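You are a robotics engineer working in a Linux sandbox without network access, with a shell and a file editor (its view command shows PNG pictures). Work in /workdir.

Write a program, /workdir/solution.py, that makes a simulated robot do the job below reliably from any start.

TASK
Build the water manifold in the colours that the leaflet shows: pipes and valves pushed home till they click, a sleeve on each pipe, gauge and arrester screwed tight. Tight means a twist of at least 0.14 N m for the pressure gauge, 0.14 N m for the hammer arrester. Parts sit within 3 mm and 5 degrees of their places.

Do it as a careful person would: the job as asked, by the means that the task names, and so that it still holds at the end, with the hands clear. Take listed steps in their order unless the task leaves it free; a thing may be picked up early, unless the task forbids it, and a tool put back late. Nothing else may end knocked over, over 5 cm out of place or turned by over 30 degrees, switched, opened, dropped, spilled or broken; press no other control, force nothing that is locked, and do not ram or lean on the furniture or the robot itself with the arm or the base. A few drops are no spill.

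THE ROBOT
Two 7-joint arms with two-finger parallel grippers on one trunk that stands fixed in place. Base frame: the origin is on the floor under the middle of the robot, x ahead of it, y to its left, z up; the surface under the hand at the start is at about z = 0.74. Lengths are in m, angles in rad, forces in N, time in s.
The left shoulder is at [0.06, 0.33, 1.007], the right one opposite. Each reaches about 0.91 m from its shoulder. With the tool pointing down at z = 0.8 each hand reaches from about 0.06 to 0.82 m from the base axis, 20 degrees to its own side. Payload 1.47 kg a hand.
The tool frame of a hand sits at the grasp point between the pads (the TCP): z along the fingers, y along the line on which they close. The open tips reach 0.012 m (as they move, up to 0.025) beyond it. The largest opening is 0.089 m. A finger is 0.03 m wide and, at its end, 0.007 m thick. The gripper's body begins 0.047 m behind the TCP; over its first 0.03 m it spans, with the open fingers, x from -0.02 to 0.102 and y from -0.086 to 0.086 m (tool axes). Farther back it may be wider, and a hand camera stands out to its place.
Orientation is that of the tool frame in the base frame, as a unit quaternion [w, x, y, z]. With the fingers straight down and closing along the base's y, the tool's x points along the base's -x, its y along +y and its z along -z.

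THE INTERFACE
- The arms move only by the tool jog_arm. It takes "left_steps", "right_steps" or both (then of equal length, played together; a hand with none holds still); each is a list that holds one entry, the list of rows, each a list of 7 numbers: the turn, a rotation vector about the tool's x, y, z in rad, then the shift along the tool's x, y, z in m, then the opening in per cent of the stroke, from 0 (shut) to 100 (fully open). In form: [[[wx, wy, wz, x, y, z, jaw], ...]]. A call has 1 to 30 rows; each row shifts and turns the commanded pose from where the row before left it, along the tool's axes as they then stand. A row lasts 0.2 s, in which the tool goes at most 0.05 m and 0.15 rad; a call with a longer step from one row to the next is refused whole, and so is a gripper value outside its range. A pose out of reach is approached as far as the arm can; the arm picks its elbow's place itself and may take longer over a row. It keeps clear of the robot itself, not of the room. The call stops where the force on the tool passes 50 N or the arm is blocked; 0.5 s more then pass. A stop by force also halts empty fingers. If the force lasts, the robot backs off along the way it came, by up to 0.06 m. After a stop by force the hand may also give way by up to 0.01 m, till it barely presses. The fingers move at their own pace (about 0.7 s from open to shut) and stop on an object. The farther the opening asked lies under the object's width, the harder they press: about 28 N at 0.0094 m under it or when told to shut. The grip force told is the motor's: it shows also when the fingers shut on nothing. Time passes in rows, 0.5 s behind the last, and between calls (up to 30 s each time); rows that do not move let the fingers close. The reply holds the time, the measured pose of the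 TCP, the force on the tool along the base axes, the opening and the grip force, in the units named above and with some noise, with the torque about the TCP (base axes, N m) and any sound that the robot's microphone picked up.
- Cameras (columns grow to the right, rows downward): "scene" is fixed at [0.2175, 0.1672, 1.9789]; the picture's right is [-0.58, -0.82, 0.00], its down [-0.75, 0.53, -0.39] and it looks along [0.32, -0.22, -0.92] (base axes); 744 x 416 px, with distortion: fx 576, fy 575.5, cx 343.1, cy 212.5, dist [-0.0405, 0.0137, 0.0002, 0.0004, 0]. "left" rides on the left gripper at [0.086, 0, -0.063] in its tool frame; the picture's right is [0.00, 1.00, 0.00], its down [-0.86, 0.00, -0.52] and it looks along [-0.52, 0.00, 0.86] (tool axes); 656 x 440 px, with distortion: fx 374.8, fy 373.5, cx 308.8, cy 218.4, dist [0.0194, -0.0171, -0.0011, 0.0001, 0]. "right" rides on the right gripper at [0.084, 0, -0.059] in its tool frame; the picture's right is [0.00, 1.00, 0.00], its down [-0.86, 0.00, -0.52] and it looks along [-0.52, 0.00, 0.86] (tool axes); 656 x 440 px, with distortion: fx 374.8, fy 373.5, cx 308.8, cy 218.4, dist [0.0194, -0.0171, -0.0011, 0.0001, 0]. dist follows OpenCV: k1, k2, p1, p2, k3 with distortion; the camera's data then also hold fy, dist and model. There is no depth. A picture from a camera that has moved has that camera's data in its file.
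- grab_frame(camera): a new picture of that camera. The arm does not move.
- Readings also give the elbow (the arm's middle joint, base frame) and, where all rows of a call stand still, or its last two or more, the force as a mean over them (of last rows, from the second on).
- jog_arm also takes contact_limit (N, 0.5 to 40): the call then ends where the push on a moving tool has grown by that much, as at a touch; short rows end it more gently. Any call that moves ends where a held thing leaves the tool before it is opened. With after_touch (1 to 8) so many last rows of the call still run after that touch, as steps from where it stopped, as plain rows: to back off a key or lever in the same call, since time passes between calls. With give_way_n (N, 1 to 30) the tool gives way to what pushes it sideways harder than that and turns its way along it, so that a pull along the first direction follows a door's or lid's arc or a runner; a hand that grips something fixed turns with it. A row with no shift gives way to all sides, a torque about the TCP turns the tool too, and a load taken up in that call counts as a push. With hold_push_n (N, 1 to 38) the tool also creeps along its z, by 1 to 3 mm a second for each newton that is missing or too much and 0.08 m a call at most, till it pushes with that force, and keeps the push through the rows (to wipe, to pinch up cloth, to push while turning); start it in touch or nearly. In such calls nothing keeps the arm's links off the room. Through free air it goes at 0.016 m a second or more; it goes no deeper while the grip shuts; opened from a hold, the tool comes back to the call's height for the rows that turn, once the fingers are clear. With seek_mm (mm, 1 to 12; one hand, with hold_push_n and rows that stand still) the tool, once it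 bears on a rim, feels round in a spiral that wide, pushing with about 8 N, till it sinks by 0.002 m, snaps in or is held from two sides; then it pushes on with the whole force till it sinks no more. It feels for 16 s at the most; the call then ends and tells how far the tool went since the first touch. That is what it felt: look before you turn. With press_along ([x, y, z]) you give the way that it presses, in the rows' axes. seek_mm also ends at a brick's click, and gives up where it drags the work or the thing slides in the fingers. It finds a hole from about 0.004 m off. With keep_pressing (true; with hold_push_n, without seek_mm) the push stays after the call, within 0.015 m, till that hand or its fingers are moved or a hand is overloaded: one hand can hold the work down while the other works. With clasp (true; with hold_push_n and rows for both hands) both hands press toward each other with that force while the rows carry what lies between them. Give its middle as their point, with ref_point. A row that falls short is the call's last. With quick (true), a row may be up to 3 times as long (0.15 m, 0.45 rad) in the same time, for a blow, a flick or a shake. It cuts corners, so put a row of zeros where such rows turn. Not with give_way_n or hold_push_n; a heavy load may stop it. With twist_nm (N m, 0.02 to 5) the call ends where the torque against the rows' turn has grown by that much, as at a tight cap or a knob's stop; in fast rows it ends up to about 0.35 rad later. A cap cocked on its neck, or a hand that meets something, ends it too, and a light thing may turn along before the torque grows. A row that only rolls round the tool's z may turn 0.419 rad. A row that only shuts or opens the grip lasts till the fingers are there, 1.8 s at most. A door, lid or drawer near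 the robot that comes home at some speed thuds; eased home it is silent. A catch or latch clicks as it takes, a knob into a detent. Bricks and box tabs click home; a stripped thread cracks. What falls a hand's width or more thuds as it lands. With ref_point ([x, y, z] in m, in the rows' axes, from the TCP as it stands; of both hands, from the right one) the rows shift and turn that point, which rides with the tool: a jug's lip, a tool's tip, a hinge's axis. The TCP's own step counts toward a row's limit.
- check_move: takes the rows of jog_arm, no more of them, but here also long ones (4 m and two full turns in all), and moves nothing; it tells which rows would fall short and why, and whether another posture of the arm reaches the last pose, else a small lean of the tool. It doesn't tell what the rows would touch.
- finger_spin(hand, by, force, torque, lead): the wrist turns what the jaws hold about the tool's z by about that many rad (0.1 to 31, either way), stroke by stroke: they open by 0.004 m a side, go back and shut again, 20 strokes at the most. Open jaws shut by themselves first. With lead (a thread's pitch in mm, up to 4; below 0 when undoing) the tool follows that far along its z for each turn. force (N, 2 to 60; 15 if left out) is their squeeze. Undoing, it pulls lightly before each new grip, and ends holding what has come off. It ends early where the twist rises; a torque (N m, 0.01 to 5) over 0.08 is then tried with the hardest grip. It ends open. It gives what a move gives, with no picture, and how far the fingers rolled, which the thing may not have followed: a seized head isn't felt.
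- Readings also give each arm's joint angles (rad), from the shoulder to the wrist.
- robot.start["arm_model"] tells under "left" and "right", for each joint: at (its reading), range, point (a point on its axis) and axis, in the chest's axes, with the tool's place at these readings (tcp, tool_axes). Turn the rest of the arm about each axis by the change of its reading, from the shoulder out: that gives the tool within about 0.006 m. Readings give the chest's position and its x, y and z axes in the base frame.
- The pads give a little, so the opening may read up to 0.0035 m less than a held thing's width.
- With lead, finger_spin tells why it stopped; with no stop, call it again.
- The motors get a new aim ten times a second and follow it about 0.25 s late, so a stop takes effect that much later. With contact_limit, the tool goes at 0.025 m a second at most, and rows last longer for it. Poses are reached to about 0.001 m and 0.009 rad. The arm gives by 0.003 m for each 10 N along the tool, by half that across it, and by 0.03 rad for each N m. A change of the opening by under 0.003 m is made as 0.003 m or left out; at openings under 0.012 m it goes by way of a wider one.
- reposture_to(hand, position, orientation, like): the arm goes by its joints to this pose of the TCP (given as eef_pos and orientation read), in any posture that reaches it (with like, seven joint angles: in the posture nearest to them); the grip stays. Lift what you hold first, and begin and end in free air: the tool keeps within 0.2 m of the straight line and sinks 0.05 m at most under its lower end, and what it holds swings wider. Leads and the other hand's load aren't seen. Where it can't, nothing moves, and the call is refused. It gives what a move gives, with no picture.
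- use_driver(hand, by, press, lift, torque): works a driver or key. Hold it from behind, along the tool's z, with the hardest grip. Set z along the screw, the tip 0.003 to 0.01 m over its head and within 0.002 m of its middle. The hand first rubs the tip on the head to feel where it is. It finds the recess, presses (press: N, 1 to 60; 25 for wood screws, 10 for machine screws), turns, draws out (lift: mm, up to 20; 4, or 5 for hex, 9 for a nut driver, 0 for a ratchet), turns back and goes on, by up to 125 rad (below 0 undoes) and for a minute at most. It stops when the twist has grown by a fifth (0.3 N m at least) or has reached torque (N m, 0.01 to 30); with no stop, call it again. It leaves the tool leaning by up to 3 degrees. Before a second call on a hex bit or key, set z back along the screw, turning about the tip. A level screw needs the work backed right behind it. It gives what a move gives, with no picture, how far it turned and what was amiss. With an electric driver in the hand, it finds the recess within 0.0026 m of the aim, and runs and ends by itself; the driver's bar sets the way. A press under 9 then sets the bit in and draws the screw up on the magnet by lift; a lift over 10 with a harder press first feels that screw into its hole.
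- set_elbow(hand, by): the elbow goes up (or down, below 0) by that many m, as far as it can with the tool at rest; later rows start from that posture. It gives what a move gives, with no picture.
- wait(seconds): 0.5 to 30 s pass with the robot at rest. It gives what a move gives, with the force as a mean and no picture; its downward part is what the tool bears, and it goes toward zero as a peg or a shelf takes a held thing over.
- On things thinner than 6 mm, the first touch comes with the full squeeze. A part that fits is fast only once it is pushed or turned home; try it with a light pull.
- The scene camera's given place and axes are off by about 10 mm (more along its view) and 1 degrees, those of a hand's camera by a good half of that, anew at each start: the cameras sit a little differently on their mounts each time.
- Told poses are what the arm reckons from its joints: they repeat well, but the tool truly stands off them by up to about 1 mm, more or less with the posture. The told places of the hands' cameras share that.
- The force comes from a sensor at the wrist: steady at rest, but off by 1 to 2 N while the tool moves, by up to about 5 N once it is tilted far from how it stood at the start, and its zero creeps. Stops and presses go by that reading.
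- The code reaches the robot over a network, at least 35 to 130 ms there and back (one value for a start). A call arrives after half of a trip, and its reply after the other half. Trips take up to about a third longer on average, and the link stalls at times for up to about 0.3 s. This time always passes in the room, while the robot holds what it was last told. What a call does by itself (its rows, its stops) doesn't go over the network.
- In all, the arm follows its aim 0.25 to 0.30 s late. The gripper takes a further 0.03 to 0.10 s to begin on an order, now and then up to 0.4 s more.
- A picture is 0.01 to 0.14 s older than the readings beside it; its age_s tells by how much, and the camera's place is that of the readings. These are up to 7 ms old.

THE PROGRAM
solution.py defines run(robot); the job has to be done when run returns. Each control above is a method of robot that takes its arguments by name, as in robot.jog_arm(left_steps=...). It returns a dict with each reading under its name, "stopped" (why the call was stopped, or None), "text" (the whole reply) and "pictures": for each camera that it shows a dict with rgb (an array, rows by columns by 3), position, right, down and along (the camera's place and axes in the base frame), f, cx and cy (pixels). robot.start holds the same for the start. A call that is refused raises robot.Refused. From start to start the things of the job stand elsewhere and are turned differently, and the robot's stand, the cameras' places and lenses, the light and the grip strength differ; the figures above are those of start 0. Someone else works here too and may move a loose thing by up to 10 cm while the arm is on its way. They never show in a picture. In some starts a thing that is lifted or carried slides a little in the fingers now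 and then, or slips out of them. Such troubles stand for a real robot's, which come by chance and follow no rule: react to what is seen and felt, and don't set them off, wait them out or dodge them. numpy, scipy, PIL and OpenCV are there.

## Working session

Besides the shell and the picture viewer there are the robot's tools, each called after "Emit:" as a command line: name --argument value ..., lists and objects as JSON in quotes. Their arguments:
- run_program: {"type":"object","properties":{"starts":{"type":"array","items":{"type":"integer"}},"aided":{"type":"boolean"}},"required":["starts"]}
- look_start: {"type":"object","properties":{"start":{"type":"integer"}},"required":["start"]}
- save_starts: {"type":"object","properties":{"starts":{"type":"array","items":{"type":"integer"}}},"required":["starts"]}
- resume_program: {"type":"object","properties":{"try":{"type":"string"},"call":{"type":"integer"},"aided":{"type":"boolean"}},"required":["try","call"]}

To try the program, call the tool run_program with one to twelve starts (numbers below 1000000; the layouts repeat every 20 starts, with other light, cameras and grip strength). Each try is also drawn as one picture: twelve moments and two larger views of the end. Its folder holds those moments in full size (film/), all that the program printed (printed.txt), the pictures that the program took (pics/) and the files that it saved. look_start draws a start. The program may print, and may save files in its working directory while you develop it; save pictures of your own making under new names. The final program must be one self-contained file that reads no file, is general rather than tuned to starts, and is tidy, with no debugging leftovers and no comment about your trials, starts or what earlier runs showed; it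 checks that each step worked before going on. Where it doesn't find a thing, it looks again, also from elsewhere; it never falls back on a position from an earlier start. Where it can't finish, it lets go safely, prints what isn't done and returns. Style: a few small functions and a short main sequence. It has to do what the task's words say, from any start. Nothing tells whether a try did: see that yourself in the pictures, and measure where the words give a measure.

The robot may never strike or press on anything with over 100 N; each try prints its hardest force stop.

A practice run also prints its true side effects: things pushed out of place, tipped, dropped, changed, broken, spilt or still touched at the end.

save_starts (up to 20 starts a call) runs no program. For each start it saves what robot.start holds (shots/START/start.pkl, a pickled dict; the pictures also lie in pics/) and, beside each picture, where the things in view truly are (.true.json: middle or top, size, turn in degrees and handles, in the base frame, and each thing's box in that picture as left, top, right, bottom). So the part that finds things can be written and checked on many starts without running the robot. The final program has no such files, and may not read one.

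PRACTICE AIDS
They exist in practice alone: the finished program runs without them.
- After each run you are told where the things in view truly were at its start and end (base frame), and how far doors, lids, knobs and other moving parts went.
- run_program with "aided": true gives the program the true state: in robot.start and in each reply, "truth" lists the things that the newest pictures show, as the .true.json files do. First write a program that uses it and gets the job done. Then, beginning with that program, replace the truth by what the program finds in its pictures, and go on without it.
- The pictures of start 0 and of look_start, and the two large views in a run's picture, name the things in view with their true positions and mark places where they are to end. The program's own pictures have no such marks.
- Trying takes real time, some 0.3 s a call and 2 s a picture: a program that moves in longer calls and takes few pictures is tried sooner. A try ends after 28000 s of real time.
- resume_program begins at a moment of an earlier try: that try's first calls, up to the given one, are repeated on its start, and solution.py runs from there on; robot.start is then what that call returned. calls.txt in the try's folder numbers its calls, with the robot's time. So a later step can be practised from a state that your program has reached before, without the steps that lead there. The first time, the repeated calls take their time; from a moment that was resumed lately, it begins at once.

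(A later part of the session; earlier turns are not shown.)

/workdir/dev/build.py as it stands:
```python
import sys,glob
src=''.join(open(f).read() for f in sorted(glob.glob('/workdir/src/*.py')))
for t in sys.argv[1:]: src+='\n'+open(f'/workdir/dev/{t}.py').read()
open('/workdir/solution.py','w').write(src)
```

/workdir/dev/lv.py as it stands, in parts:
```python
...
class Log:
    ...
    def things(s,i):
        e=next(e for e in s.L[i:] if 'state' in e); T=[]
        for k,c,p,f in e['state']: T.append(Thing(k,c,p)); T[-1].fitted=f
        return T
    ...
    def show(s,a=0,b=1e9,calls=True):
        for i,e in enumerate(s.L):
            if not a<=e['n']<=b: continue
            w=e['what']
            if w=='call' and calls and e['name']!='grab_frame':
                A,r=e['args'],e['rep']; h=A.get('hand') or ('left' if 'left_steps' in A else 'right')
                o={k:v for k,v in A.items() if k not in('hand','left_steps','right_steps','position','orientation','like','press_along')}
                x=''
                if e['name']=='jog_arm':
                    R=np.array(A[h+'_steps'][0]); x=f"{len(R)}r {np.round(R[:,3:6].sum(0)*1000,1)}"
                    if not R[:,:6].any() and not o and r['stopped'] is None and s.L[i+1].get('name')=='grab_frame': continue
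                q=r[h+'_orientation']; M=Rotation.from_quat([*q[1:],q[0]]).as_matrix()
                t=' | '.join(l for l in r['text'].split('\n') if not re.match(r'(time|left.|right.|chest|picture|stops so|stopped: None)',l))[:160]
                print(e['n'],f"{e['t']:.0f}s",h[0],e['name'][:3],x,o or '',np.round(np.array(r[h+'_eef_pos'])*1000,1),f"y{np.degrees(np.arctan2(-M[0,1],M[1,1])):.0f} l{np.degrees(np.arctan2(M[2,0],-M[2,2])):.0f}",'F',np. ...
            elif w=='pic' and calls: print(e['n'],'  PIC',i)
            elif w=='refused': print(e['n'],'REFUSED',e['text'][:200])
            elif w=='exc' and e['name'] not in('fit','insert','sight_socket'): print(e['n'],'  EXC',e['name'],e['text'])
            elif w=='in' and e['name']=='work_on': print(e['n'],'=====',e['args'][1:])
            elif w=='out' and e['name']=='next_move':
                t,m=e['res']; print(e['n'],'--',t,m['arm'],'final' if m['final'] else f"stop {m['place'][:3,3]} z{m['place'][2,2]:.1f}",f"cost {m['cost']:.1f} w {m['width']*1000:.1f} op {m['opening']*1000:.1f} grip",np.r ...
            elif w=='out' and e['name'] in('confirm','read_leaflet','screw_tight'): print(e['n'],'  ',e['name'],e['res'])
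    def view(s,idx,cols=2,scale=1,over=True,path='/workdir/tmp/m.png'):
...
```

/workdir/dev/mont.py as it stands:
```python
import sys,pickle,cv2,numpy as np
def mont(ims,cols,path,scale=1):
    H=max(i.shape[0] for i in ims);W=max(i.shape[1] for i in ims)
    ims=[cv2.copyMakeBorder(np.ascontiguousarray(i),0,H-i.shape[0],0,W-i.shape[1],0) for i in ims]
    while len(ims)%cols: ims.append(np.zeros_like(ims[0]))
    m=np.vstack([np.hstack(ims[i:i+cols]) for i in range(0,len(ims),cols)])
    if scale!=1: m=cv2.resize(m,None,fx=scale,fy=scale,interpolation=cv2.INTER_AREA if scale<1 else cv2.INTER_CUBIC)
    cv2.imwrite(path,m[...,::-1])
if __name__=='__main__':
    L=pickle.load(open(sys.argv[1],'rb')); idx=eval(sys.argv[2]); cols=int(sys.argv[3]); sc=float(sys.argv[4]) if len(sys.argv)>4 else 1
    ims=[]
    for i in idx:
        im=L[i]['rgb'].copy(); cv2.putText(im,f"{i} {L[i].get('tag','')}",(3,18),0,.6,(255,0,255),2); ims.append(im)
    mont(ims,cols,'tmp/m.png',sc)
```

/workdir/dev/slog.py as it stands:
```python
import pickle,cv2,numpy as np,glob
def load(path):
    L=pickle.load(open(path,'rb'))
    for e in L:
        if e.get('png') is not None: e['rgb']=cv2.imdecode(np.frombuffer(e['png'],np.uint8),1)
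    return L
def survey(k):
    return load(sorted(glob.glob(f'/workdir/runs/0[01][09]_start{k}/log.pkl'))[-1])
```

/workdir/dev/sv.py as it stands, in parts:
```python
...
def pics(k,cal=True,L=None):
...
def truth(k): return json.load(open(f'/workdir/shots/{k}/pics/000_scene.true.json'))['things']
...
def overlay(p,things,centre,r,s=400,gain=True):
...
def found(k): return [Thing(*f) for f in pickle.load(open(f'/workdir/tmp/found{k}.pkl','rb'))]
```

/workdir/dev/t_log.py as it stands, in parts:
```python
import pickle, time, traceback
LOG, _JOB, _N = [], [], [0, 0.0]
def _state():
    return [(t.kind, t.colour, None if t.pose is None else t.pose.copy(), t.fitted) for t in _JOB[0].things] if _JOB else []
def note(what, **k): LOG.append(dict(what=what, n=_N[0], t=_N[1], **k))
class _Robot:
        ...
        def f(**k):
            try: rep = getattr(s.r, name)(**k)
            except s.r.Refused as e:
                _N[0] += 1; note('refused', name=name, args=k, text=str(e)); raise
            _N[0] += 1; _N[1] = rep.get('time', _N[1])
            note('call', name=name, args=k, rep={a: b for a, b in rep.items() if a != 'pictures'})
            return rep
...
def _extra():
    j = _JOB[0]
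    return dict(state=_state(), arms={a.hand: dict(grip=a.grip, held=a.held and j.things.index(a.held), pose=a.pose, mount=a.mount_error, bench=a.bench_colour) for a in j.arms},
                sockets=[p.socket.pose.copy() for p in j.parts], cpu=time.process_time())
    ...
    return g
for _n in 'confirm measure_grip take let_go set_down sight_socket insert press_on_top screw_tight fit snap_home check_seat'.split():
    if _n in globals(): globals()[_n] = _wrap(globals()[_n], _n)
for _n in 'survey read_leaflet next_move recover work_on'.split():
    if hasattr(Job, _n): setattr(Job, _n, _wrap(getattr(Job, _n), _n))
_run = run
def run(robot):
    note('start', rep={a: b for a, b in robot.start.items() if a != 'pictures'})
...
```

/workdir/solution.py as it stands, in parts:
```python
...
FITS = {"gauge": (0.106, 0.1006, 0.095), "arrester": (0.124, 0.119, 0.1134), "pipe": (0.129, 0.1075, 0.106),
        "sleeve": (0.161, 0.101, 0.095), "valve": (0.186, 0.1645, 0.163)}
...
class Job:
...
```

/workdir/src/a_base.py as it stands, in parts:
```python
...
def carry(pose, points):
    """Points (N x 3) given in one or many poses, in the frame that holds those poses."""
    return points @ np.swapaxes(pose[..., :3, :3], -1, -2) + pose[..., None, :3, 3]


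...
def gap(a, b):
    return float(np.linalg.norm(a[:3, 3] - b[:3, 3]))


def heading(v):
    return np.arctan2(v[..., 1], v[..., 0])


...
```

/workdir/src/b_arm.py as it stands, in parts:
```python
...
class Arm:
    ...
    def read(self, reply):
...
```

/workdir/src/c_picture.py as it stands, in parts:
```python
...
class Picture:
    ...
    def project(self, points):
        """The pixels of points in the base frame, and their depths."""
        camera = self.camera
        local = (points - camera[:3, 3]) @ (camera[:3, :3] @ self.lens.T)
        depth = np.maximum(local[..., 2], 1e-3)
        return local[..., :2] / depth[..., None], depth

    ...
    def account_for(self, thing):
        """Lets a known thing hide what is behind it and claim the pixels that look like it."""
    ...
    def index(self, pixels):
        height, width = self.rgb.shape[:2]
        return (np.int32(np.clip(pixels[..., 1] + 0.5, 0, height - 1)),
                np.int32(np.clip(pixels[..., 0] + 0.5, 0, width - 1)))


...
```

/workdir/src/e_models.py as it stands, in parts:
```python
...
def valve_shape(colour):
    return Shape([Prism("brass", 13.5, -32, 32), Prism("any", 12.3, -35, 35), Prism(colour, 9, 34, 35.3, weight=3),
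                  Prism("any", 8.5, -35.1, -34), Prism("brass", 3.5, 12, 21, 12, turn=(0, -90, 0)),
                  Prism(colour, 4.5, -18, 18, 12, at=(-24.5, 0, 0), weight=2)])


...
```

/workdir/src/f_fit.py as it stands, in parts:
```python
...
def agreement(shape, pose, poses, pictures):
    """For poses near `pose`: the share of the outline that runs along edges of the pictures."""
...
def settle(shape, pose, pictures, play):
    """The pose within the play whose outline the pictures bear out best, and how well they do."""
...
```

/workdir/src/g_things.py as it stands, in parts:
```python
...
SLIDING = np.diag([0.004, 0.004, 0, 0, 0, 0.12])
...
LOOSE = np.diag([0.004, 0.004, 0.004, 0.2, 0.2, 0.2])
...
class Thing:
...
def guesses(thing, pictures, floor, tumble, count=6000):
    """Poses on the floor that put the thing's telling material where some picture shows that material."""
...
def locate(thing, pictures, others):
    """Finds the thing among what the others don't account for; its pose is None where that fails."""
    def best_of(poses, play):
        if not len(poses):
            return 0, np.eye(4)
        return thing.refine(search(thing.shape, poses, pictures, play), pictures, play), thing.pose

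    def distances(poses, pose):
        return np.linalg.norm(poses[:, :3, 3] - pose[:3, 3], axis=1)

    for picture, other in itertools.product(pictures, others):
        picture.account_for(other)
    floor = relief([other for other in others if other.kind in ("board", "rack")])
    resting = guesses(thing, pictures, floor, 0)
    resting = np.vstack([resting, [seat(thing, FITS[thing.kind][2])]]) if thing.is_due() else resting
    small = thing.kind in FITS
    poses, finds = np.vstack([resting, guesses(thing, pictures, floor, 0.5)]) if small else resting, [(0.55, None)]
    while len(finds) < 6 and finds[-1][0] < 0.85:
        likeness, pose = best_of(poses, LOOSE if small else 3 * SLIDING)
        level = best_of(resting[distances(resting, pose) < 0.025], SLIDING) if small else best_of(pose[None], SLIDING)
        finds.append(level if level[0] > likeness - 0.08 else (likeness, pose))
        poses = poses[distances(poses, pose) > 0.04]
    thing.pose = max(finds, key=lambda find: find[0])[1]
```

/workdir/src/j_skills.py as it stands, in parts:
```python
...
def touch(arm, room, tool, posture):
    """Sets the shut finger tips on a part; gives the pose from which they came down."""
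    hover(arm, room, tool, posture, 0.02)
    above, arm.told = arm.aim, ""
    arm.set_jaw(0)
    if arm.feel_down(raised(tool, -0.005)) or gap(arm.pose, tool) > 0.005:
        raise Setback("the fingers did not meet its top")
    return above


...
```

```bash
cd /workdir/dev; cat > x.py <<'E'
from sv import *
import sys
def off(rack,F):
    p=np.array([carry(np.linalg.inv(rack),f.pose[None,:3,3])[0] for f in F if f.kind=='pipe'])*1000
    m=p.mean(0); return np.array([m[0],abs(m[1])-24])
for k in eval(sys.argv[1]):
    arms,P=pics(k); P=P[:12]; F=found(k); o=[]
    for r in F[:3]:
        pose,l=settle(r.shape,r.pose,P,np.diag([.006,.006,0,0,0,.02]))
        o+=[(pose-r.pose)[:2,3]*1000,'%.2f>%.2f'%(agreement(r.shape,r.pose,r.pose[None],P)[0],l)]
        for p in P: p.account_for(r)
    print(k,*o,off(pose,F),flush=True)
E
export OMP_NUM_THREADS=1; (python3 x.py "[6,0,2,10,14,15,19,7,13,16]" > ../tmp/a.txt &  python3 x.py "[1,3,4,5,8,9,11,12,17,18]" > ../tmp/b.txt; wait); cat ../tmp/a.txt ../tmp/b.txt
```

```text
6 [0.41 2.18] 0.52>0.61 [-3.31 -0.35] 0.47>0.49 [ 0.   12.01] 0.63>0.85 [-0.24 -0.07]
0 [0.01 2.81] 0.54>0.67 [ 2.34 -0.16] 0.46>0.54 [-0.  2.] 0.70>0.77 [-0.06  0.28]
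2 [-0.11  2.81] 0.53>0.66 [-0.1  -0.95] 0.47>0.51 [0.1  5.05] 0.60>0.82 [-0.18 -0.1 ]
10 [-0.05  2.35] 0.56>0.66 [ 0.18 -0.72] 0.49>0.53 [0.38 2.47] 0.70>0.83 [-0.14 -0.04]
14 [0.17 0.51] 0.62>0.63 [ 1.1  -0.36] 0.44>0.50 [-0.01 -0.  ] 0.80>0.80 [ 0.08 -0.33]
15 [0.02 0.27] 0.62>0.62 [ 0.34 -1.96] 0.48>0.52 [ 0.01 -0.03] 0.74>0.74 [-0.08  0.11]
19 [-0.37  0.86] 0.61>0.64 [-0.9  -0.04] 0.51>0.51 [-0.03 -0.02] 0.78>0.78 [-0.25  0.12]
7 [-0.05  1.34] 0.61>0.64 [ 2.  -1.9] 0.45>0.51 [-0.01 -0.  ] 0.77>0.77 [ 0.25 -0.07]
13 [0.13 1.46] 0.63>0.64 [1.46 5.11] 0.39>0.49 [-0.09 -2.11] 0.68>0.80 [-0.06 -0.09]
16 [0.1  3.74] 0.53>0.65 [-0.26 -3.34] 0.41>0.47 [-0.   -0.01] 0.84>0.83 [ 0.13 -0.45]
1 [-0.32  3.03] 0.49>0.63 [0.03 0.09] 0.54>0.54 [-0.04 -0.08] 0.80>0.80 [0.31 0.08]
3 [0.17 1.01] 0.62>0.64 [ 0.98 -0.59] 0.52>0.56 [0.01 0.02] 0.82>0.83 [0.2  0.18]
4 [0.19 0.9 ] 0.64>0.66 [ 1.74 -1.3 ] 0.44>0.51 [-0.1   0.06] 0.82>0.82 [ 0.   -0.05]
5 [0.06 0.22] 0.66>0.66 [ 0.61 -0.31] 0.51>0.54 [-0. -0.] 0.82>0.82 [ 0.18 -0.25]
8 [0.28 1.14] 0.61>0.64 [0.78 0.11] 0.52>0.54 [-0.02 -0.02] 0.81>0.81 [ 0.37 -0.15]
9 [-0.61  0.33] 0.60>0.62 [ 2.52 -0.26] 0.49>0.51 [ 0.02 -0.04] 0.78>0.78 [-0.43 -0.28]
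11 [0.07 0.57] 0.64>0.65 [ 1.22 -0.63] 0.51>0.58 [0. 0.] 0.79>0.79 [0.02 0.14]
12 [0.03 1.23] 0.64>0.68 [ 0.5  -0.49] 0.55>0.57 [-0.01 -0.01] 0.84>0.84 [-0.08  0.18]
17 [-0.06  0.55] 0.63>0.64 [1.99 3.81] 0.39>0.56 [-0.03  0.  ] 0.81>0.81 [ 0.07 -0.37]
18 [-0.1   2.52] 0.55>0.65 [ 0.42 -0.06] 0.50>0.49 [-0.53  5.84] 0.56>0.82 [ 0.09 -0.07]
```

```bash
cd /workdir/dev; python3 - <<'E'
import re
p='/workdir/src/g_things.py'; s=open(p).read()
old=s[s.index("    small = thing.kind in FITS\n"):]
new='''    small = thing.kind in FITS
    poses, finds = np.vstack([resting, guesses(thing, pictures, floor, 0.5)]) if small else resting, [(0.55, None)]
    while len(finds) < 6 and finds[-1][0] < 0.85:
        likeness, pose = best_of(poses, LOOSE if small else 3 * SLIDING)
        level = best_of(resting[distances(resting, pose) < 0.025], SLIDING) if small else best_of(pose[None], SLIDING)
        finds.append(level if level[0] > likeness - 0.08 else (likeness, pose))
        poses = poses[distances(poses, pose) > 0.04]
    thing.pose = max(finds, key=lambda find: find[0])[1]
    if thing.pose is not None and not small:
        thing.pose = settle(thing.shape, thing.pose, pictures, np.diag([0.006, 0.006, 0, 0, 0, 0.02]))[0]
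'''
s=s.replace(old,new); open(p,'w').write(s)
p='/workdir/src/j_skills.py'; s=open(p).read()
s=s.replace("gap(arm.pose, tool) > 0.005","gap(arm.pose, tool) > 0.006"); open(p,'w').write(s)
E
export OMP_NUM_THREADS=1; (timeout 570 python3 det.py "range(0,20,2)" > ../tmp/a.txt &  timeout 570 python3 det.py "range(1,20,2)" > ../tmp/b.txt; wait); cat ../tmp/a.txt ../tmp/b.txt
python3 - <<'E'
from sv import *
for k in range(20):
    b=found(k)[0].pose; print(k,np.round(b[:2,3]*1000,1),'%.2f'%np.degrees(heading(b[:3,0])))
E
```

```text
0 b91 l97 r104 p98 p104 p91 p108 p105 p101 g120 a85 v86 v91 v82 v93 v95 v104 s119 s113 s119 s125 s115 s122 | spur so63/43 | err 2.5 1.3 1.9 95s
2 b89 l97 r111 p102 p100 p98 p100 p99 p101 g114 a76 v88 v83 v74 v85 v87 v102 s121 s112 s119 s121 s114 s111 | spur sw20/82 | err 1.9 0.7 1.9 93s
4 b91 l94 r111 p110 p109 p109 p113 p109 p109 g124 a88 v85 v93 v84 v93 v100 v97 s128 s125 s119 s120 s120 s115 | spur so33/77 sw25/51 | err 1.6 1.3 1.7 72s
6 b85 l88 r111 p103 p104 p99 p105 p102 p105 g119 a80 v87 v95 v78 v92 v86 v85 s114 s117 s116 s119 s119 s106 | spur g 49/38 so22/59 | err 2.0 1.5 2.0 90s
8 b90 l99 r110 p98 p98 p101 p105 p101 p98 g114 a93 v100 v79 v73(t94) v88 v93 v80 s124 s117 s124 s113 s107 s109 | spur g 57/32 so38/37 | err 1.7 0.9 3.1 87s
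10 b91 l99 r111 p108 p105 p102 p104 p105 p104 g123 a87 v86 v89 v90(t94) v100 v85 v64 s121 s119 s112 s116 s120 s120 | spur so19/71 | err 1.8 1.5 64.8 71s
1 b87 l98 r106 p103 p103 p101 p102 p98 p100 g118 a92 v88 v87 v86 v108 v88 v83 s128 s123 s115 s107 s120 s125 | spur so59/56 | err 2.9 2.4 0.8 88s
3 b86 l100 r111 p103 p106 p99 p105 p104 p105 g123 a93 v87 v90 v90 v85 v85 v83 s118 s119 s123 s122 s109 s109 | spur so25/76 | err 2.3 1.8 1.6 71s
5 b93 l99 r107 p100 p94 p101 p104 p102 p95 g118 a90 v87 v88 v83 v94 v91 v104 s116 s115 s125 s108 s122 s110 | spur g 61/35 | err 2.1 2.1 1.8 71s
7 b88 l95 r105 p98 p102 p104 p97 p100 p100 g117 a93 v91 v86 v94 v90 v103 v87 s121 s114 s122 s120 s122 s123 | spur g 46/39 so85/35 | err 1.4 1.2 1.2 64s
9 b87 l96 r107 p103 p111 p110 p107 p107 p97 g115 a74 v84 v80 v80 v86 v81 v78 s118 s114 s112 s110 s104 s105 | spur g 55/34 so21/59 | err 2.7 1.4 1.3 113s
11 b90 l102 r105 p102 p102 p99 p106 p102 p107 g121 a80 v91 v89 v85 v90 v106 v86 s121 s117 s114 s110 s112 s113 | spur g 61/34 so28/73 | err 2.1 1.7 1.2 76s
13 b88 l92 r105 p96 p92 p95 p101 p97 p96 g117 a88 v98 v88 v84 v89(t90) v93 v92 s122 s120 s117 s117 s110 s114 | spur g 57/28 so33/71 sw27/54 | err 2.1 1.6 2.2 83s
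0 [ 638.8 -159.4] -0.03
1 [ 640.5 -110.4] -0.35
2 [639.1 -59.8] -0.29
3 [640.1 -59.6] -0.05
4 [640.3 -59.7] 0.30
5 [639.4  39.8] -0.06
6 [640.2 -10.5] -0.66
7 [690.8  -9.6] -0.28
8 [640.6  39.5] -0.29
9 [639.7  39.2] 0.37
10 [640.6 -59.8] 0.12
11 [640.   -9.9] 0.05
12 [639.9  38.7] -0.16
13 [639.5  -9.9] 0.07
14 [639.5  38.9] 0.08
15 [638.8  40. ] 0.25
16 [640.  -14.9] -0.39
17 [640.2  38.4] -0.08
18 [640. -62.] 0.32
19 [ 640.6 -110.5] -0.59
```

```bash
cd /workdir/dev; cat > x.py <<'E'
from sv import *
import sys
k=10; arms,P=pics(k); P=P[:12]; F=found(k)
for f in F:
    if f.kind=='valve': print(f,f.pose[:3,3]*1000,f.pose[:3,2])
for t in truth(k):
    if 'valve' in t['name']: print(np.array(t['centre'])*1000,t.get('tilt'))
v=F[16]
ims=[overlay(p,[(f.shape,f.pose) for f in F[11:]],v.pose[:3,3],.11) for p in P if abs(p.project(v.pose[None,:3,3])[0]-(328,220)).max()<260]
mont(ims[:6],3,'/workdir/tmp/m.png',1)
E
python3 x.py
```

```text
red valve [ 517.04 -397.74  752.99] [ 1.   -0.07  0.  ]
red valve [ 733.82 -303.88  752.99] [0.93 0.38 0.  ]
red valve [ 781.6  -476.42  756.36] [ 0.44 -0.9  -0.06]
blue valve [ 639.91 -444.56  752.99] [ 0.93 -0.37  0.  ]
blue valve [ 389.33 -183.55  752.99] [-0.77 -0.64  0.  ]
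blue valve [ 785.22 -476.91  752.99] [ 0.38 -0.92  0.  ]
[ 789. -474.  751.] 90
[ 642. -437.  751.] 90
[ 393. -189.  751.] 90
[ 724. -448.  751.] 90
```

View /workdir/tmp/m.png

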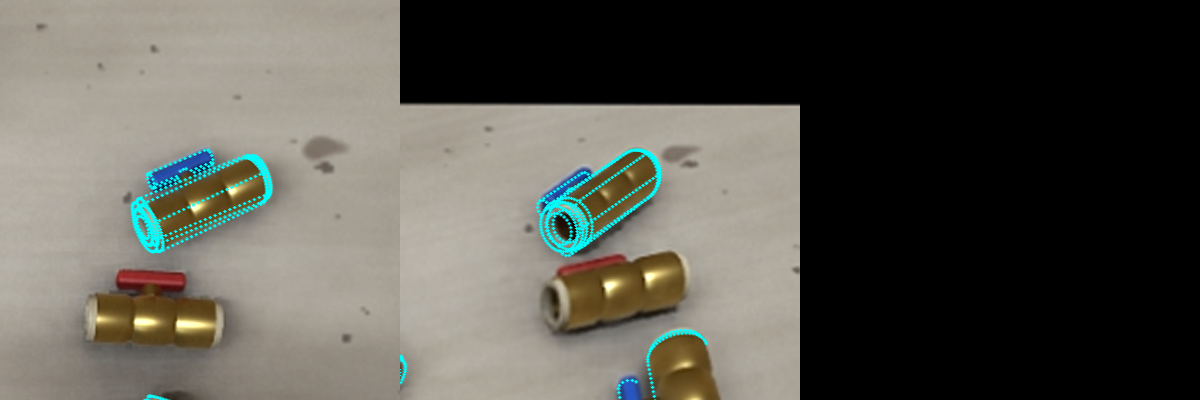

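```bash
cd /workdir/dev; sed -i 's/at=(-24.5, 0, 0), weight=2)/at=(-24.5, 0, 0), weight=4)/' ../src/e_models.py
python3 - <<'E'
p='t_log.py'; s=open(p).read()
s=s.replace("for t in _JOB[0].things] if _JOB","for t in _JOB[0].things+_JOB[0].parts] if _JOB")
s=s.replace("held=a.held and j.things.index(a.held)","held=a.held and (j.things+j.parts).index(a.held)")
s=s.replace("'confirm measure_grip take let_go set_down sight_socket insert press_on_top screw_tight fit snap_home check_seat'","'confirm measure_grip take let_go set_down sight_socket insert screw_tight fit touch press_home draw_out'")
s=s.replace("'survey read_leaflet next_move recover work_on'","'survey read_leaflet next_move empty_hands finish slide_free work_on'")
s=s.replace("_run = run\n","""_S = Job.survey
def _sv(s):
    _N[2] += 1
    if _N[2] > _CAP: raise SystemError('too many surveys')
    return _S(s)
Job.survey = _sv
_set = settle
def settle(shape, pose, pictures, play):
    r = _set(shape, pose, pictures, play); note('settle', a=pose, b=r[0], like=r[1], play=play); return r
_run = run
""")
s=s.replace("[], [], [0, 0.0]","[], [], [0, 0.0, 0]\n_CAP = 6")
open(p,'w').write(s)
p='lv.py'; s=open(p).read()
s=s.replace("t,m=e['res']; print(","t,m=e['res']; print(e['n'],'--',t,'NO MOVE') if m is None else print(")
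s=s.replace("elif w=='out' and e['name'] in('confirm','read_leaflet','screw_tight')","elif w=='settle' and calls: print(e['n'],'    settle %.2f'%e['like'],np.round((e['b']-e['a'])[:3,3]*1000,1))\n            elif w=='out' and e['name'] in(*['confirm']*calls,'read_leaflet','screw_tight','finish')")
open(p,'w').write(s)
E
export OMP_NUM_THREADS=1; (timeout 570 python3 kinsim.py "[1,4,6,7,8]" > ../tmp/a.txt 2>&1 &  timeout 570 python3 det.py "[10,14,16,18,15,17,19]" > ../tmp/b.txt; wait); cat ../tmp/a.txt ../tmp/b.txt
```

```text
1 64s calls 564 leeway [-7. 27.] short [] vRL(10,0)4.3 gRF(0,0)0.1 aLS(30,-60)2.2 aRF(0,0)0.0 pLF(10,10)0.4 r0 pLF(10,10)0.6 r0 pRF(10,10)0.4 r0 pLF(0,0)0.1 l0 pLF(0,0)0.1 l0 pRF(10,10)0.1 r0 sLF(10,10)0.8 sRF(0,0)0.6 sLF(20,20)1.1 sLF(0,0)0.6 sLF(20,20)1.2 sRF(0,0)0.7 vLS(45,-45)2.6 vRF(10,10)0.4 r12 vRL(10,10)3.9 vLS(45,-45)2.7 vRF(0,0)0.5 r0 vRS(-30,60)2.6 vRF(0,0)0.7 r0 vRS(-30,60)2.2 vLF(0,0)0.3 l0 vLS(-30,60)2.5 vLF(0,0)0.6 l0 vRF(-10,-10)0.8 r0 **The manifold is built.**
4 65s calls 631 leeway [14. 27.] short [[0.68, 0.03, 0.97]] sLS(20,20)2.0 vLL(20,0)6.0 gRF(0,0)0.1 aLS(45,-45)2.0 aRF(0,0)0.0 pLF(0,0)0.3 l0 pLF(10,10)0.5 r0 pLF(10,10)0.4 r0 pLF(0,0)0.1 l0 pLF(0,0)0.1 l0 pLF(0,0)0.1 l0 sLF(0,0)0.6 sRF(0,0)0.7 sLF(20,20)1.1 sLF(0,0)0.7 sLF(0,0)0.6 sLF(0,0)0.7 vRS(-30,60)2.3 vLF(10,10)0.4 l0 vRL(0,0)3.8 vRS(-30,60)2.4 vLF(10,10)0.6 l12 vRS(45,-45)2.9 vRF(0,0)0.7 r0 vRL(-10,-10)3.5 vRS(45,-45)2.1 vLF(0,0)0.3 l0 vRS(-30,60)2.5 vLF(0,0)0.4 l0 vRS(-30,60)2.4 vLF(0,0)0.5 l0 **The manifold is built.**
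6 83s calls 676 leeway [12. 27.] short [] DRAW[0.12  0.    0.  ] aLL(10,10)3.5 gLS(10,10)1.4 sLS(-10,-10)2.3 vRL(20,20)3.8 gRF(0,0)0.0 aLS(-30,60)2.1 aRF(0,0)0.1 pLF(0,0)0.2 l0 pLF(0,0)0.3 l0 pLF(10,10)0.2 r0 pLF(0,0)0.1 l0 pLF(0,0)0.1 l0 pLF(0,0)0.0 l0 sLF(0,0)0.7 sLF(0,0)0.7 sLF(10,10)0.9 sRF(0,0)0.6 sLF(0,0)0.7 sLF(0,0)0.7 vRS(-30,60)2.2 vLF(0,0)0.3 l0 vLL(-10,-10)3.9 vRS(-30,60)2.5 vLF(10,10)0.6 l12 vRS(-30,60)2.6 vLF(-10,-10)0.7 r0 vRS(-30,60)2.2 vRF(0,0)0.3 r0 vRS(-30,60)2.5 vLF(0,0)0.4 l0 vRS(-30,60)2.7 vLF(0,0)0.4 l0 **The manifold is built.**
7 99s calls 659 leeway [10. 27.] short [[0.73, 0.02, 0.96]] gLS(0,0)1.3 gRF(0,0)0.0 aLS(45,-45)3.0 aRF(0,0)0.6 pLF(10,10)0.5 l12 pLF(10,10)0.5 l12 pLF(20,20)0.5 r12 pLF(0,0)0.1 l0 pLF(0,0)0.1 l0 pLF(0,0)0.1 l0 sLF(10,10)0.9 sLF(10,10)0.8 sRF(10,10)0.8 sLF(0,0)0.6 sLF(0,0)0.6 sLF(0,0)0.8 vRL(10,10)3.6 vRS(-30,60)2.3 vLF(10,10)0.5 l12 vRL(0,0)4.0 vRS(-30,60)2.8 vLF(10,10)1.0 l24 vRL(0,0)4.1 vLS(-30,60)2.8 vRF(-10,-10)1.0 r12 vLL(-30,-30)4.6 vRS(-30,60)2.2 vLF(0,0)0.3 l0 vRL(10,0)4.4 vLS(45,-45)2.3 vRF(0,0)0.4 r0 vRS(45,-45)2.3 vRF(0,0)0.5 r0 **The manifold is built.**
8 63s calls 571 leeway [12. 27.] short [] sLS(10,10)1.8 gLF(0,0)0.1 aLS(30,-60)2.4 aRF(0,0)0.0 pLF(0,0)0.2 l0 pLF(0,0)0.4 l0 pLF(0,0)0.1 l0 pLF(0,0)0.1 l0 pLF(0,0)0.1 l0 pLF(0,0)0.0 l0 sLF(10,10)0.8 sLF(0,0)0.6 sLF(20,20)1.4 sLF(-10,-10)1.0 sLF(10,10)0.8 sLF(0,0)0.7 vRS(-30,60)2.2 vLF(0,0)0.3 l0 vRS(-30,64)2.6 vLF(0,0)0.6 l0 vRS(-30,60)2.6 vLF(10,10)0.6 l12 vRS(-30,60)2.5 vLF(0,0)0.3 l0 vRS(-30,60)2.3 vLF(0,0)0.4 l0 vRS(-30,60)2.3 vLF(0,0)0.5 l0 **The manifold is built.**
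10 b91 l99 r111 p108 p105 p103 p106 p107 p103 g122 a86 v89 v92 v85 v89 v102 v96 s123 s119 s111 s116 s120 s120 | spur so29/56 | err 1.8 1.5 2.8 79s
14 b91 l94 r105 p99 p96 p103 p100 p99 p97 g118 a82 v90 v84 v86 v88 v89 v75 s122 s121 s124 s118 s111 s113 | spur g 50/36 so17/76 | err 2.2 1.2 1.0 72s
16 b90 l92 r112 p104 p101 p99 p101 p98 p97 g120 a91 v96 v90 v81 v91(t90) v96 v86 s119 s124 s110 s116 s119 s102 | spur g 59/33 so44/44 | err 2.4 1.6 2.4 81s
18 b91 l95 r109 p108 p102 p102 p106 p98 p96 g119 a99 v87 v86(t92) v84 v97 v103 v96 s123 s123 s132 s128 s123 s119 | spur so27/69 | err 2.5 2.3 1.4 86s
15 b89 l98 r96 p108 p100 p104 p105 p103 p107 g114 a89 v92 v94 v85 v88(t91) v90(t91) v85 s114 s120 s118 s119 s113 s111 | spur g 64/33 so21/72 | err 2.9 2.2 2.5 89s
17 b93 l102 r110 p107 p110 p102 p103 p103 p98 g118 a87 v88 v82 v79 v93 v93 v92 s115 s119 s121 s116 s110 s109 | spur g 58/31 | err 2.2 1.5 0.9 83s
```

```bash
cd /workdir; pgrep -af "kinsim|det.py"; python3 dev/build.py t_log; python3 -c "import ast;ast.parse(open('solution.py').read())"; wc -l solution.py
```

```text
1629 solution.py
```

Emit:
run_program --starts '[0,3,6,9]' --aided true

```text
start 0: the program ran to its end; ended at 732 s after 284 calls; force stops 0; side effects: none; picture: runs/013_start0/film.png
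truly, at the start (base frame, m): marker sleeve middle [0.749, 0.05, 0.75], turned 14.0 degrees; marker sleeve middle [0.396, -0.01, 0.75], turned -22.0 degrees; marker sleeve middle [0.823, 0.088, 0.75], turned -155.0 degrees; marker sleeve middle [0.478, 0.125, 0.75], turned 135.0 degrees; marker sleeve middle [0.773, -0.068, 0.75], turned 179.0 degrees; marker sleeve middle [0.677, 0.144, 0.75], turned -56.0 degrees; pipe stub middle [0.557, 0.179, 0.793], turned -90.0 degrees; pipe stub middle [0.557, 0.131, 0.793], turned -90.0 degrees; pipe stub middle [0.557, 0.083, 0.793], turned -90.0 degrees; pipe stub middle [0.613, 0.179, 0.793], turned -90.0 degrees; pipe stub middle [0.613, 0.131, 0.793], turned -90.0 degrees; pipe stub middle [0.613, 0.083, 0.793], turned -90.0 degrees; shut-off valve middle [0.441, -0.405, 0.751], turned 2.0 degrees; shut-off valve middle [0.609, -0.52, 0.751], turned -158.0 degrees; shut-off valve middle [0.454, -0.313, 0.751], turned -167.0 degrees; shut-off valve middle [0.768, -0.196, 0.751], turned -58.0 degrees
truly, at the end (base frame, m): marker sleeve middle [0.749, 0.05, 0.75], turned 14.0 degrees; marker sleeve middle [0.396, -0.01, 0.75], turned -22.0 degrees; marker sleeve middle [0.823, 0.088, 0.75], turned -155.0 degrees; marker sleeve middle [0.478, 0.125, 0.75], turned 135.0 degrees; marker sleeve middle [0.773, -0.068, 0.75], turned 179.0 degrees; marker sleeve middle [0.512, 0.376, 0.75], turned 24.0 degrees; pipe stub middle [0.557, 0.179, 0.793], turned -90.0 degrees; pipe stub middle [0.557, 0.131, 0.793], turned -90.0 degrees; pipe stub middle [0.557, 0.083, 0.793], turned -90.0 degrees; pipe stub middle [0.613, 0.179, 0.793], turned -90.0 degrees; pipe stub middle [0.613, 0.131, 0.793], turned -90.0 degrees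; pipe stub middle [0.613, 0.083, 0.793], turned -90.0 degrees; shut-off valve middle [0.441, -0.405, 0.751], turned 2.0 degrees; shut-off valve middle [0.609, -0.52, 0.751], turned -158.0 degrees; shut-off valve middle [0.454, -0.313, 0.751], turned -167.0 degrees; shut-off valve middle [0.768, -0.196, 0.751], turned -58.0 degrees
arrester: it slipped out of the fingers
y", line 1520, in work_on
    elif self.carry_out(thing, move) and thing is part and (part.fitted or not may_fit):
         ~~~~~~~~~~~~~~^^^^^^^^^^^^^
  File "solution.py", line 1490, in carry_out
    if not take(thing, move, others, trust):
           ~~~~^^^^^^^^^^^^^^^^^^^^^^^^^^^^
  File "solution.py", line 1605, in g
    try: r = f(*a, **k)
             ~^^^^^^^^^
  File "solution.py", line 1161, in take
    if confirm(arm, thing, others, trust) > 0.006:
       ~~~~~~~^^^^^^^^^^^^^^^^^^^^^^^^^^^
  File "solution.py", line 1605, in g
    try: r = f(*a, **k)
             ~^^^^^^^^^
  File "solution.py", line 1129, in confirm
    ways_up = [before] + [before @ OVER] * (thing.kind == "pipe" and before[2, 3] < TABLE + 0.05)
                         ~~~~~~~~~~~~~~~~^~~~~~~~~~~~~~~~~~~~~~~~~~~~~~~~~~~~~~~~~~~~~~~~~~~~~~~~
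TypeError: can't multiply sequence by non-int of type 'numpy.bool'

start 3: the program ran to its end; ended at 533 s after 175 calls; force stops 0; side effects: none; picture: runs/013_start3/film.png
truly, at the start (base frame, m): marker sleeve middle [0.462, 0.028, 0.75], turned -170.0 degrees; marker sleeve middle [0.438, 0.286, 0.75], turned 174.0 degrees; marker sleeve middle [0.762, -0.076, 0.75], turned 53.0 degrees; marker sleeve middle [0.804, 0.378, 0.75], turned 117.0 degrees; marker sleeve middle [0.728, 0.331, 0.75], turned 118.0 degrees; marker sleeve middle [0.572, 0.414, 0.75], turned 69.0 degrees; pipe stub middle [0.584, 0.27, 0.793], turned -89.0 degrees; pipe stub middle [0.585, 0.222, 0.793], turned -89.0 degrees; pipe stub middle [0.585, 0.174, 0.793], turned -89.0 degrees; pipe stub middle [0.64, 0.271, 0.793], turned -89.0 degrees; pipe stub middle [0.641, 0.223, 0.793], turned -89.0 degrees; pipe stub middle [0.641, 0.175, 0.793], turned -89.0 degrees; shut-off valve middle [0.402, -0.235, 0.751], turned 64.0 degrees; shut-off valve middle [0.465, -0.33, 0.751], turned 116.0 degrees; shut-off valve middle [0.756, -0.44, 0.751], turned -66.0 degrees; shut-off valve middle [0.592, -0.328, 0.751], turned 152.0 degrees
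truly, at the end (base frame, m): marker sleeve middle [0.462, 0.028, 0.75], turned -170.0 degrees; marker sleeve middle [0.438, 0.286, 0.75], turned 174.0 degrees; marker sleeve middle [0.436, 0.151, 0.75], turned 113.0 degrees; marker sleeve middle [0.804, 0.378, 0.75], turned 117.0 degrees; marker sleeve middle [0.728, 0.331, 0.75], turned 118.0 degrees; marker sleeve middle [0.572, 0.414, 0.75], turned 69.0 degrees; pipe stub middle [0.584, 0.27, 0.793], turned -89.0 degrees; pipe stub middle [0.585, 0.222, 0.793], turned -89.0 degrees; pipe stub middle [0.585, 0.174, 0.793], turned -89.0 degrees; pipe stub middle [0.64, 0.271, 0.793], turned -89.0 degrees; pipe stub middle [0.641, 0.223, 0.793], turned -89.0 degrees; pipe stub middle [0.641, 0.175, 0.793], turned -89.0 degrees; shut-off valve middle [0.402, -0.235, 0.751], turned 64.0 degrees; shut-off valve middle [0.465, -0.33, 0.751], turned 116.0 degrees; shut-off valve middle [0.756, -0.44, 0.751], turned -66.0 degrees; shut-off valve middle [0.592, -0.328, 0.751], turned 152.0 degrees
y", line 1520, in work_on
    elif self.carry_out(thing, move) and thing is part and (part.fitted or not may_fit):
         ~~~~~~~~~~~~~~^^^^^^^^^^^^^
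  File "solution.py", line 1490, in carry_out
    if not take(thing, move, others, trust):
           ~~~~^^^^^^^^^^^^^^^^^^^^^^^^^^^^
  File "solution.py", line 1605, in g
    try: r = f(*a, **k)
             ~^^^^^^^^^
  File "solution.py", line 1161, in take
    if confirm(arm, thing, others, trust) > 0.006:
       ~~~~~~~^^^^^^^^^^^^^^^^^^^^^^^^^^^
  File "solution.py", line 1605, in g
    try: r = f(*a, **k)
             ~^^^^^^^^^
  File "solution.py", line 1129, in confirm
    ways_up = [before] + [before @ OVER] * (thing.kind == "pipe" and before[2, 3] < TABLE + 0.05)
                         ~~~~~~~~~~~~~~~~^~~~~~~~~~~~~~~~~~~~~~~~~~~~~~~~~~~~~~~~~~~~~~~~~~~~~~~~
TypeError: can't multiply sequence by non-int of type 'numpy.bool'

start 6: the program ran to its end; ended at 873 s after 394 calls; force stops 0; side effects: none; picture: runs/013_start6/film.png
truly, at the start (base frame, m): marker sleeve middle [0.472, 0.113, 0.75], turned -85.0 degrees; marker sleeve middle [0.411, 0.295, 0.75], turned -169.0 degrees; marker sleeve middle [0.766, 0.29, 0.75], turned 170.0 degrees; marker sleeve middle [0.494, 0.332, 0.75], turned -15.0 degrees; marker sleeve middle [0.567, 0.475, 0.75], turned 84.0 degrees; marker sleeve middle [0.686, 0.225, 0.75], turned 159.0 degrees; pipe stub middle [0.557, 0.329, 0.793], turned -90.0 degrees; pipe stub middle [0.557, 0.281, 0.793], turned -90.0 degrees; pipe stub middle [0.557, 0.233, 0.793], turned -90.0 degrees; pipe stub middle [0.613, 0.329, 0.793], turned -90.0 degrees; pipe stub middle [0.613, 0.281, 0.793], turned -90.0 degrees; pipe stub middle [0.613, 0.233, 0.793], turned -90.0 degrees; shut-off valve middle [0.632, -0.263, 0.751], turned 45.0 degrees; shut-off valve middle [0.732, -0.295, 0.751], turned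 -127.0 degrees; shut-off valve middle [0.462, -0.375, 0.751], turned -67.0 degrees; shut-off valve middle [0.488, -0.189, 0.751], turned 97.0 degrees
truly, at the end (base frame, m): marker sleeve middle [0.472, 0.113, 0.75], turned -85.0 degrees; marker sleeve middle [0.411, 0.295, 0.75], turned -169.0 degrees; marker sleeve middle [0.766, 0.29, 0.75], turned 170.0 degrees; marker sleeve middle [0.406, 0.059, 0.75], turned 136.0 degrees; marker sleeve middle [0.567, 0.475, 0.75], turned 84.0 degrees; marker sleeve middle [0.686, 0.225, 0.75], turned 159.0 degrees; pipe stub middle [0.557, 0.329, 0.793], turned -90.0 degrees; pipe stub middle [0.557, 0.281, 0.793], turned -90.0 degrees; pipe stub middle [0.557, 0.233, 0.793], turned -90.0 degrees; pipe stub middle [0.613, 0.329, 0.793], turned -90.0 degrees; pipe stub middle [0.613, 0.281, 0.793], turned -90.0 degrees; pipe stub middle [0.613, 0.233, 0.793], turned -90.0 degrees; shut-off valve middle [0.632, -0.263, 0.751], turned 45.0 degrees; shut-off valve middle [0.732, -0.295, 0.751], turned -127.0 degrees; shut-off valve middle [0.462, -0.375, 0.751], turned -67.0 degrees; shut-off valve middle [0.49, -0.195, 0.751], turned 97.0 degrees
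arrester: it slipped out of the fingers
arrester: it sits badly in the fingers
y", line 1520, in work_on
    elif self.carry_out(thing, move) and thing is part and (part.fitted or not may_fit):
         ~~~~~~~~~~~~~~^^^^^^^^^^^^^
  File "solution.py", line 1490, in carry_out
    if not take(thing, move, others, trust):
           ~~~~^^^^^^^^^^^^^^^^^^^^^^^^^^^^
  File "solution.py", line 1605, in g
    try: r = f(*a, **k)
             ~^^^^^^^^^
  File "solution.py", line 1161, in take
    if confirm(arm, thing, others, trust) > 0.006:
       ~~~~~~~^^^^^^^^^^^^^^^^^^^^^^^^^^^
  File "solution.py", line 1605, in g
    try: r = f(*a, **k)
             ~^^^^^^^^^
  File "solution.py", line 1129, in confirm
    ways_up = [before] + [before @ OVER] * (thing.kind == "pipe" and before[2, 3] < TABLE + 0.05)
                         ~~~~~~~~~~~~~~~~^~~~~~~~~~~~~~~~~~~~~~~~~~~~~~~~~~~~~~~~~~~~~~~~~~~~~~~~
TypeError: can't multiply sequence by non-int of type 'numpy.bool'

start 9: the program ran to its end; ended at 487 s after 154 calls; force stops 0; side effects: none; picture: runs/013_start9/film.png
truly, at the start (base frame, m): marker sleeve middle [0.903, 0.284, 0.75], turned 81.0 degrees; marker sleeve middle [0.667, 0.52, 0.75], turned -2.0 degrees; marker sleeve middle [0.518, 0.069, 0.75], turned -173.0 degrees; marker sleeve middle [0.578, 0.56, 0.75], turned -176.0 degrees; marker sleeve middle [0.451, 0.123, 0.75], turned 43.0 degrees; marker sleeve middle [0.517, 0.247, 0.75], turned 25.0 degrees; pipe stub middle [0.612, 0.364, 0.793], turned -83.0 degrees; pipe stub middle [0.618, 0.316, 0.793], turned -83.0 degrees; pipe stub middle [0.623, 0.268, 0.793], turned -83.0 degrees; pipe stub middle [0.668, 0.37, 0.793], turned -83.0 degrees; pipe stub middle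 [0.673, 0.322, 0.793], turned -83.0 degrees; pipe stub middle [0.679, 0.275, 0.793], turned -83.0 degrees; shut-off valve middle [0.604, -0.303, 0.751], turned 96.0 degrees; shut-off valve middle [0.518, -0.094, 0.751], turned -63.0 degrees; shut-off valve middle [0.59, -0.391, 0.751], turned 115.0 degrees; shut-off valve middle [0.416, -0.151, 0.751], turned -150.0 degrees
truly, at the end (base frame, m): marker sleeve middle [0.903, 0.284, 0.75], turned 81.0 degrees; marker sleeve middle [0.667, 0.52, 0.75], turned -2.0 degrees; marker sleeve middle [0.518, 0.069, 0.75], turned -173.0 degrees; marker sleeve middle [0.578, 0.56, 0.75], turned -176.0 degrees; marker sleeve middle [0.451, 0.123, 0.75], turned 43.0 degrees; marker sleeve middle [0.517, 0.247, 0.75], turned 25.0 degrees; pipe stub middle [0.612, 0.364, 0.793], turned -83.0 degrees; pipe stub middle [0.618, 0.316, 0.793], turned -83.0 degrees; pipe stub middle [0.623, 0.268, 0.793], turned -83.0 degrees; pipe stub middle [0.668, 0.37, 0.793], turned -83.0 degrees; pipe stub middle [0.673, 0.322, 0.793], turned -83.0 degrees; pipe stub middle [0.679, 0.275, 0.793], turned -83.0 degrees; shut-off valve middle [0.604, -0.303, 0.751], turned 96.0 degrees; shut-off valve middle [0.518, -0.094, 0.751], turned -63.0 degrees; shut-off valve middle [0.59, -0.391, 0.751], turned 115.0 degrees; shut-off valve middle [0.416, -0.151, 0.751], turned -150.0 degrees
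y", line 1520, in work_on
    elif self.carry_out(thing, move) and thing is part and (part.fitted or not may_fit):
         ~~~~~~~~~~~~~~^^^^^^^^^^^^^
  File "solution.py", line 1490, in carry_out
    if not take(thing, move, others, trust):
           ~~~~^^^^^^^^^^^^^^^^^^^^^^^^^^^^
  File "solution.py", line 1605, in g
    try: r = f(*a, **k)
             ~^^^^^^^^^
  File "solution.py", line 1161, in take
    if confirm(arm, thing, others, trust) > 0.006:
       ~~~~~~~^^^^^^^^^^^^^^^^^^^^^^^^^^^
  File "solution.py", line 1605, in g
    try: r = f(*a, **k)
             ~^^^^^^^^^
  File "solution.py", line 1129, in confirm
    ways_up = [before] + [before @ OVER] * (thing.kind == "pipe" and before[2, 3] < TABLE + 0.05)
                         ~~~~~~~~~~~~~~~~^~~~~~~~~~~~~~~~~~~~~~~~~~~~~~~~~~~~~~~~~~~~~~~~~~~~~~~~
TypeError: can't multiply sequence by non-int of type 'numpy.bool'
```

```bash
cd /workdir; grep -n "\] \* (" src/*.py; cd dev; python3 lv.py 13 0; python3 lv.py 13 6
```

```text
src/c_picture.py:83:                kin = [MATERIALS.index(name) for name in (prism.material, *["white"] * (prism.material == "blue"))]
src/c_picture.py:120:        height = first[:, 2, 3] + a[:, 2] * (np.cross(base, b) * normal).sum(1) / sine ** 2
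src/f_fit.py:53:    normals = unit(run[:, ::-1] * (1, -1))
src/g_things.py:67:        ways_up = [pose] + [pose @ OVER] * (self.kind == "valve")
src/h_room.py:37:            layers += [heights] * (reach in self.REACHES)
src/i_plan.py:119:        up = unit(grips[:, :3, 2] * (-1, -1, 0) + 1e-6 * grips[:, :3, 0] * (1, 1, 0))
src/j_skills.py:20:    ways_up = [before] + [before @ OVER] * (thing.kind == "pipe" and before[2, 3] < TABLE + 0.05)
src/j_skills.py:89:    hover(arm, room, frame(-0.03 * unit(tool[:3, 0] * (1, 1, 0))) @ tool, posture, 0.015)
58    read_leaflet {'red': ['white', 'yellow', 'green'], 'blue': ['white', 'green', 'orange']}
58 ===== ['green sleeve', False]
58 -- green sleeve left stop [0.51  0.375 0.75 ] z1.0 cost 4.5 w 23.0 op 30.0 grip [-5. -1. 20.] [ 0.33  0.09 -0.94]
79 ===== ['gauge']
79 -- gauge left stop [ 0.435 -0.165  0.774] z1.0 cost 1.3 w 50.0 op 66.0 grip [-0. -2. 13.] [ 0.    0.17 -0.98]
98 -- gauge right final cost 0.0 w 50.0 op 66.0 grip [-0. -0. 14.] [ 0.  0. -1.]
117    screw_tight True
120 ===== ['arrester']
120 -- arrester left stop [ 0.435 -0.165  0.792] z1.0 cost 3.9 w 26.0 op 33.0 grip [ 0. 17. 40.] [-0.   -0.87 -0.5 ]
126 -- arrester NO MOVE
177 -- arrester left stop [ 0.435 -0.165  0.792] z1.0 cost 1.9 w 26.0 op 42.0 grip [ 0. 17. 13.] [-0.   -0.87 -0.5 ]
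188   EXC take Setback('it slipped out of the fingers')
188   EXC work_on Setback('it slipped out of the fingers')
232 ===== ['arrester']
232 -- arrester left stop [ 0.465 -0.09   0.792] z1.0 cost 2.3 w 26.0 op 42.0 grip [ 0. 17. 13.] [-0.   -0.87 -0.5 ]
254 -- arrester right final cost 0.1 w 26.0 op 42.0 grip [-0.  0. 48.] [-0. -0. -1.]
275    screw_tight True
278 ===== ['red pipe']
278 -- red pipe left final cost 0.5 w 16.0 op 32.0 grip [ 2. -1. 36.] [-0.15  0.09 -0.98]
284   EXC confirm TypeError("can't multiply sequence by non-int of type 'numpy.bool'")
284   EXC take TypeError("can't multiply sequence by non-int of type 'numpy.bool'")
284   EXC work_on TypeError("can't multiply sequence by non-int of type 'numpy.bool'")
63    read_leaflet {'red': ['white', 'yellow', 'green'], 'blue': ['white', 'green', 'orange']}
63 ===== ['arrester', False]
63 -- arrester NO MOVE
119 -- arrester left stop [ 0.435 -0.06   0.753] z-0.0 cost 3.5 w 26.0 op 42.0 grip [ 0. 16.  2.] [-0.   -0.98  0.17]
138 ===== ['white sleeve', False]
138 -- gauge left stop [ 0.39  -0.135  0.774] z1.0 cost 1.4 w 50.0 op 66.0 grip [-1. -2. 13.] [ 0.04  0.17 -0.98]
157 -- white sleeve left stop [0.405 0.06  0.75 ] z1.0 cost 2.4 w 23.0 op 39.0 grip [ 2.  2. 18.] [-0.12 -0.12 -0.98]
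181 ===== ['red valve', False]
181 -- red valve right stop [ 0.525 -0.285  0.754] z0.0 cost 3.8 w 41.0 op 57.0 grip [ -1. -17.  -5.] [-0.32  0.88  0.34]
201 ===== ['gauge']
201 -- gauge right final cost 0.0 w 50.0 op 66.0 grip [-0.  0. 14.] [ 0.  0. -1.]
219    screw_tight True
222 ===== ['arrester']
222 -- arrester left stop [ 0.42  -0.285  0.792] z1.0 cost 2.2 w 26.0 op 42.0 grip [ 0. 17. 13.] [-0.   -0.87 -0.5 ]
233   EXC set_down Setback('it slipped out of the fingers')
233   EXC work_on Setback('it slipped out of the fingers')
277 ===== ['arrester']
277 -- arrester left stop [0.405 0.195 0.792] z1.0 cost 3.2 w 26.0 op 42.0 grip [-0. 17. 40.] [ 0.   -0.87 -0.5 ]
299 -- arrester right final cost 0.1 w 26.0 op 42.0 grip [ 0.  0. 48.] [-0.  0. -1.]
313   EXC work_on Setback('it sits badly in the fingers')
367 ===== ['arrester']
367 -- arrester right final cost 0.1 w 26.0 op 42.0 grip [ 0. -0. 48.] [-0.  0. -1.]
386    screw_tight True
389 ===== ['red pipe']
389 -- red pipe left final cost 0.3 w 16.0 op 32.0 grip [-0. -0. 36.] [-0.  0. -1.]
394   EXC confirm TypeError("can't multiply sequence by non-int of type 'numpy.bool'")
394   EXC take TypeError("can't multiply sequence by non-int of type 'numpy.bool'")
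394   EXC work_on TypeError("can't multiply sequence by non-int of type 'numpy.bool'")
```

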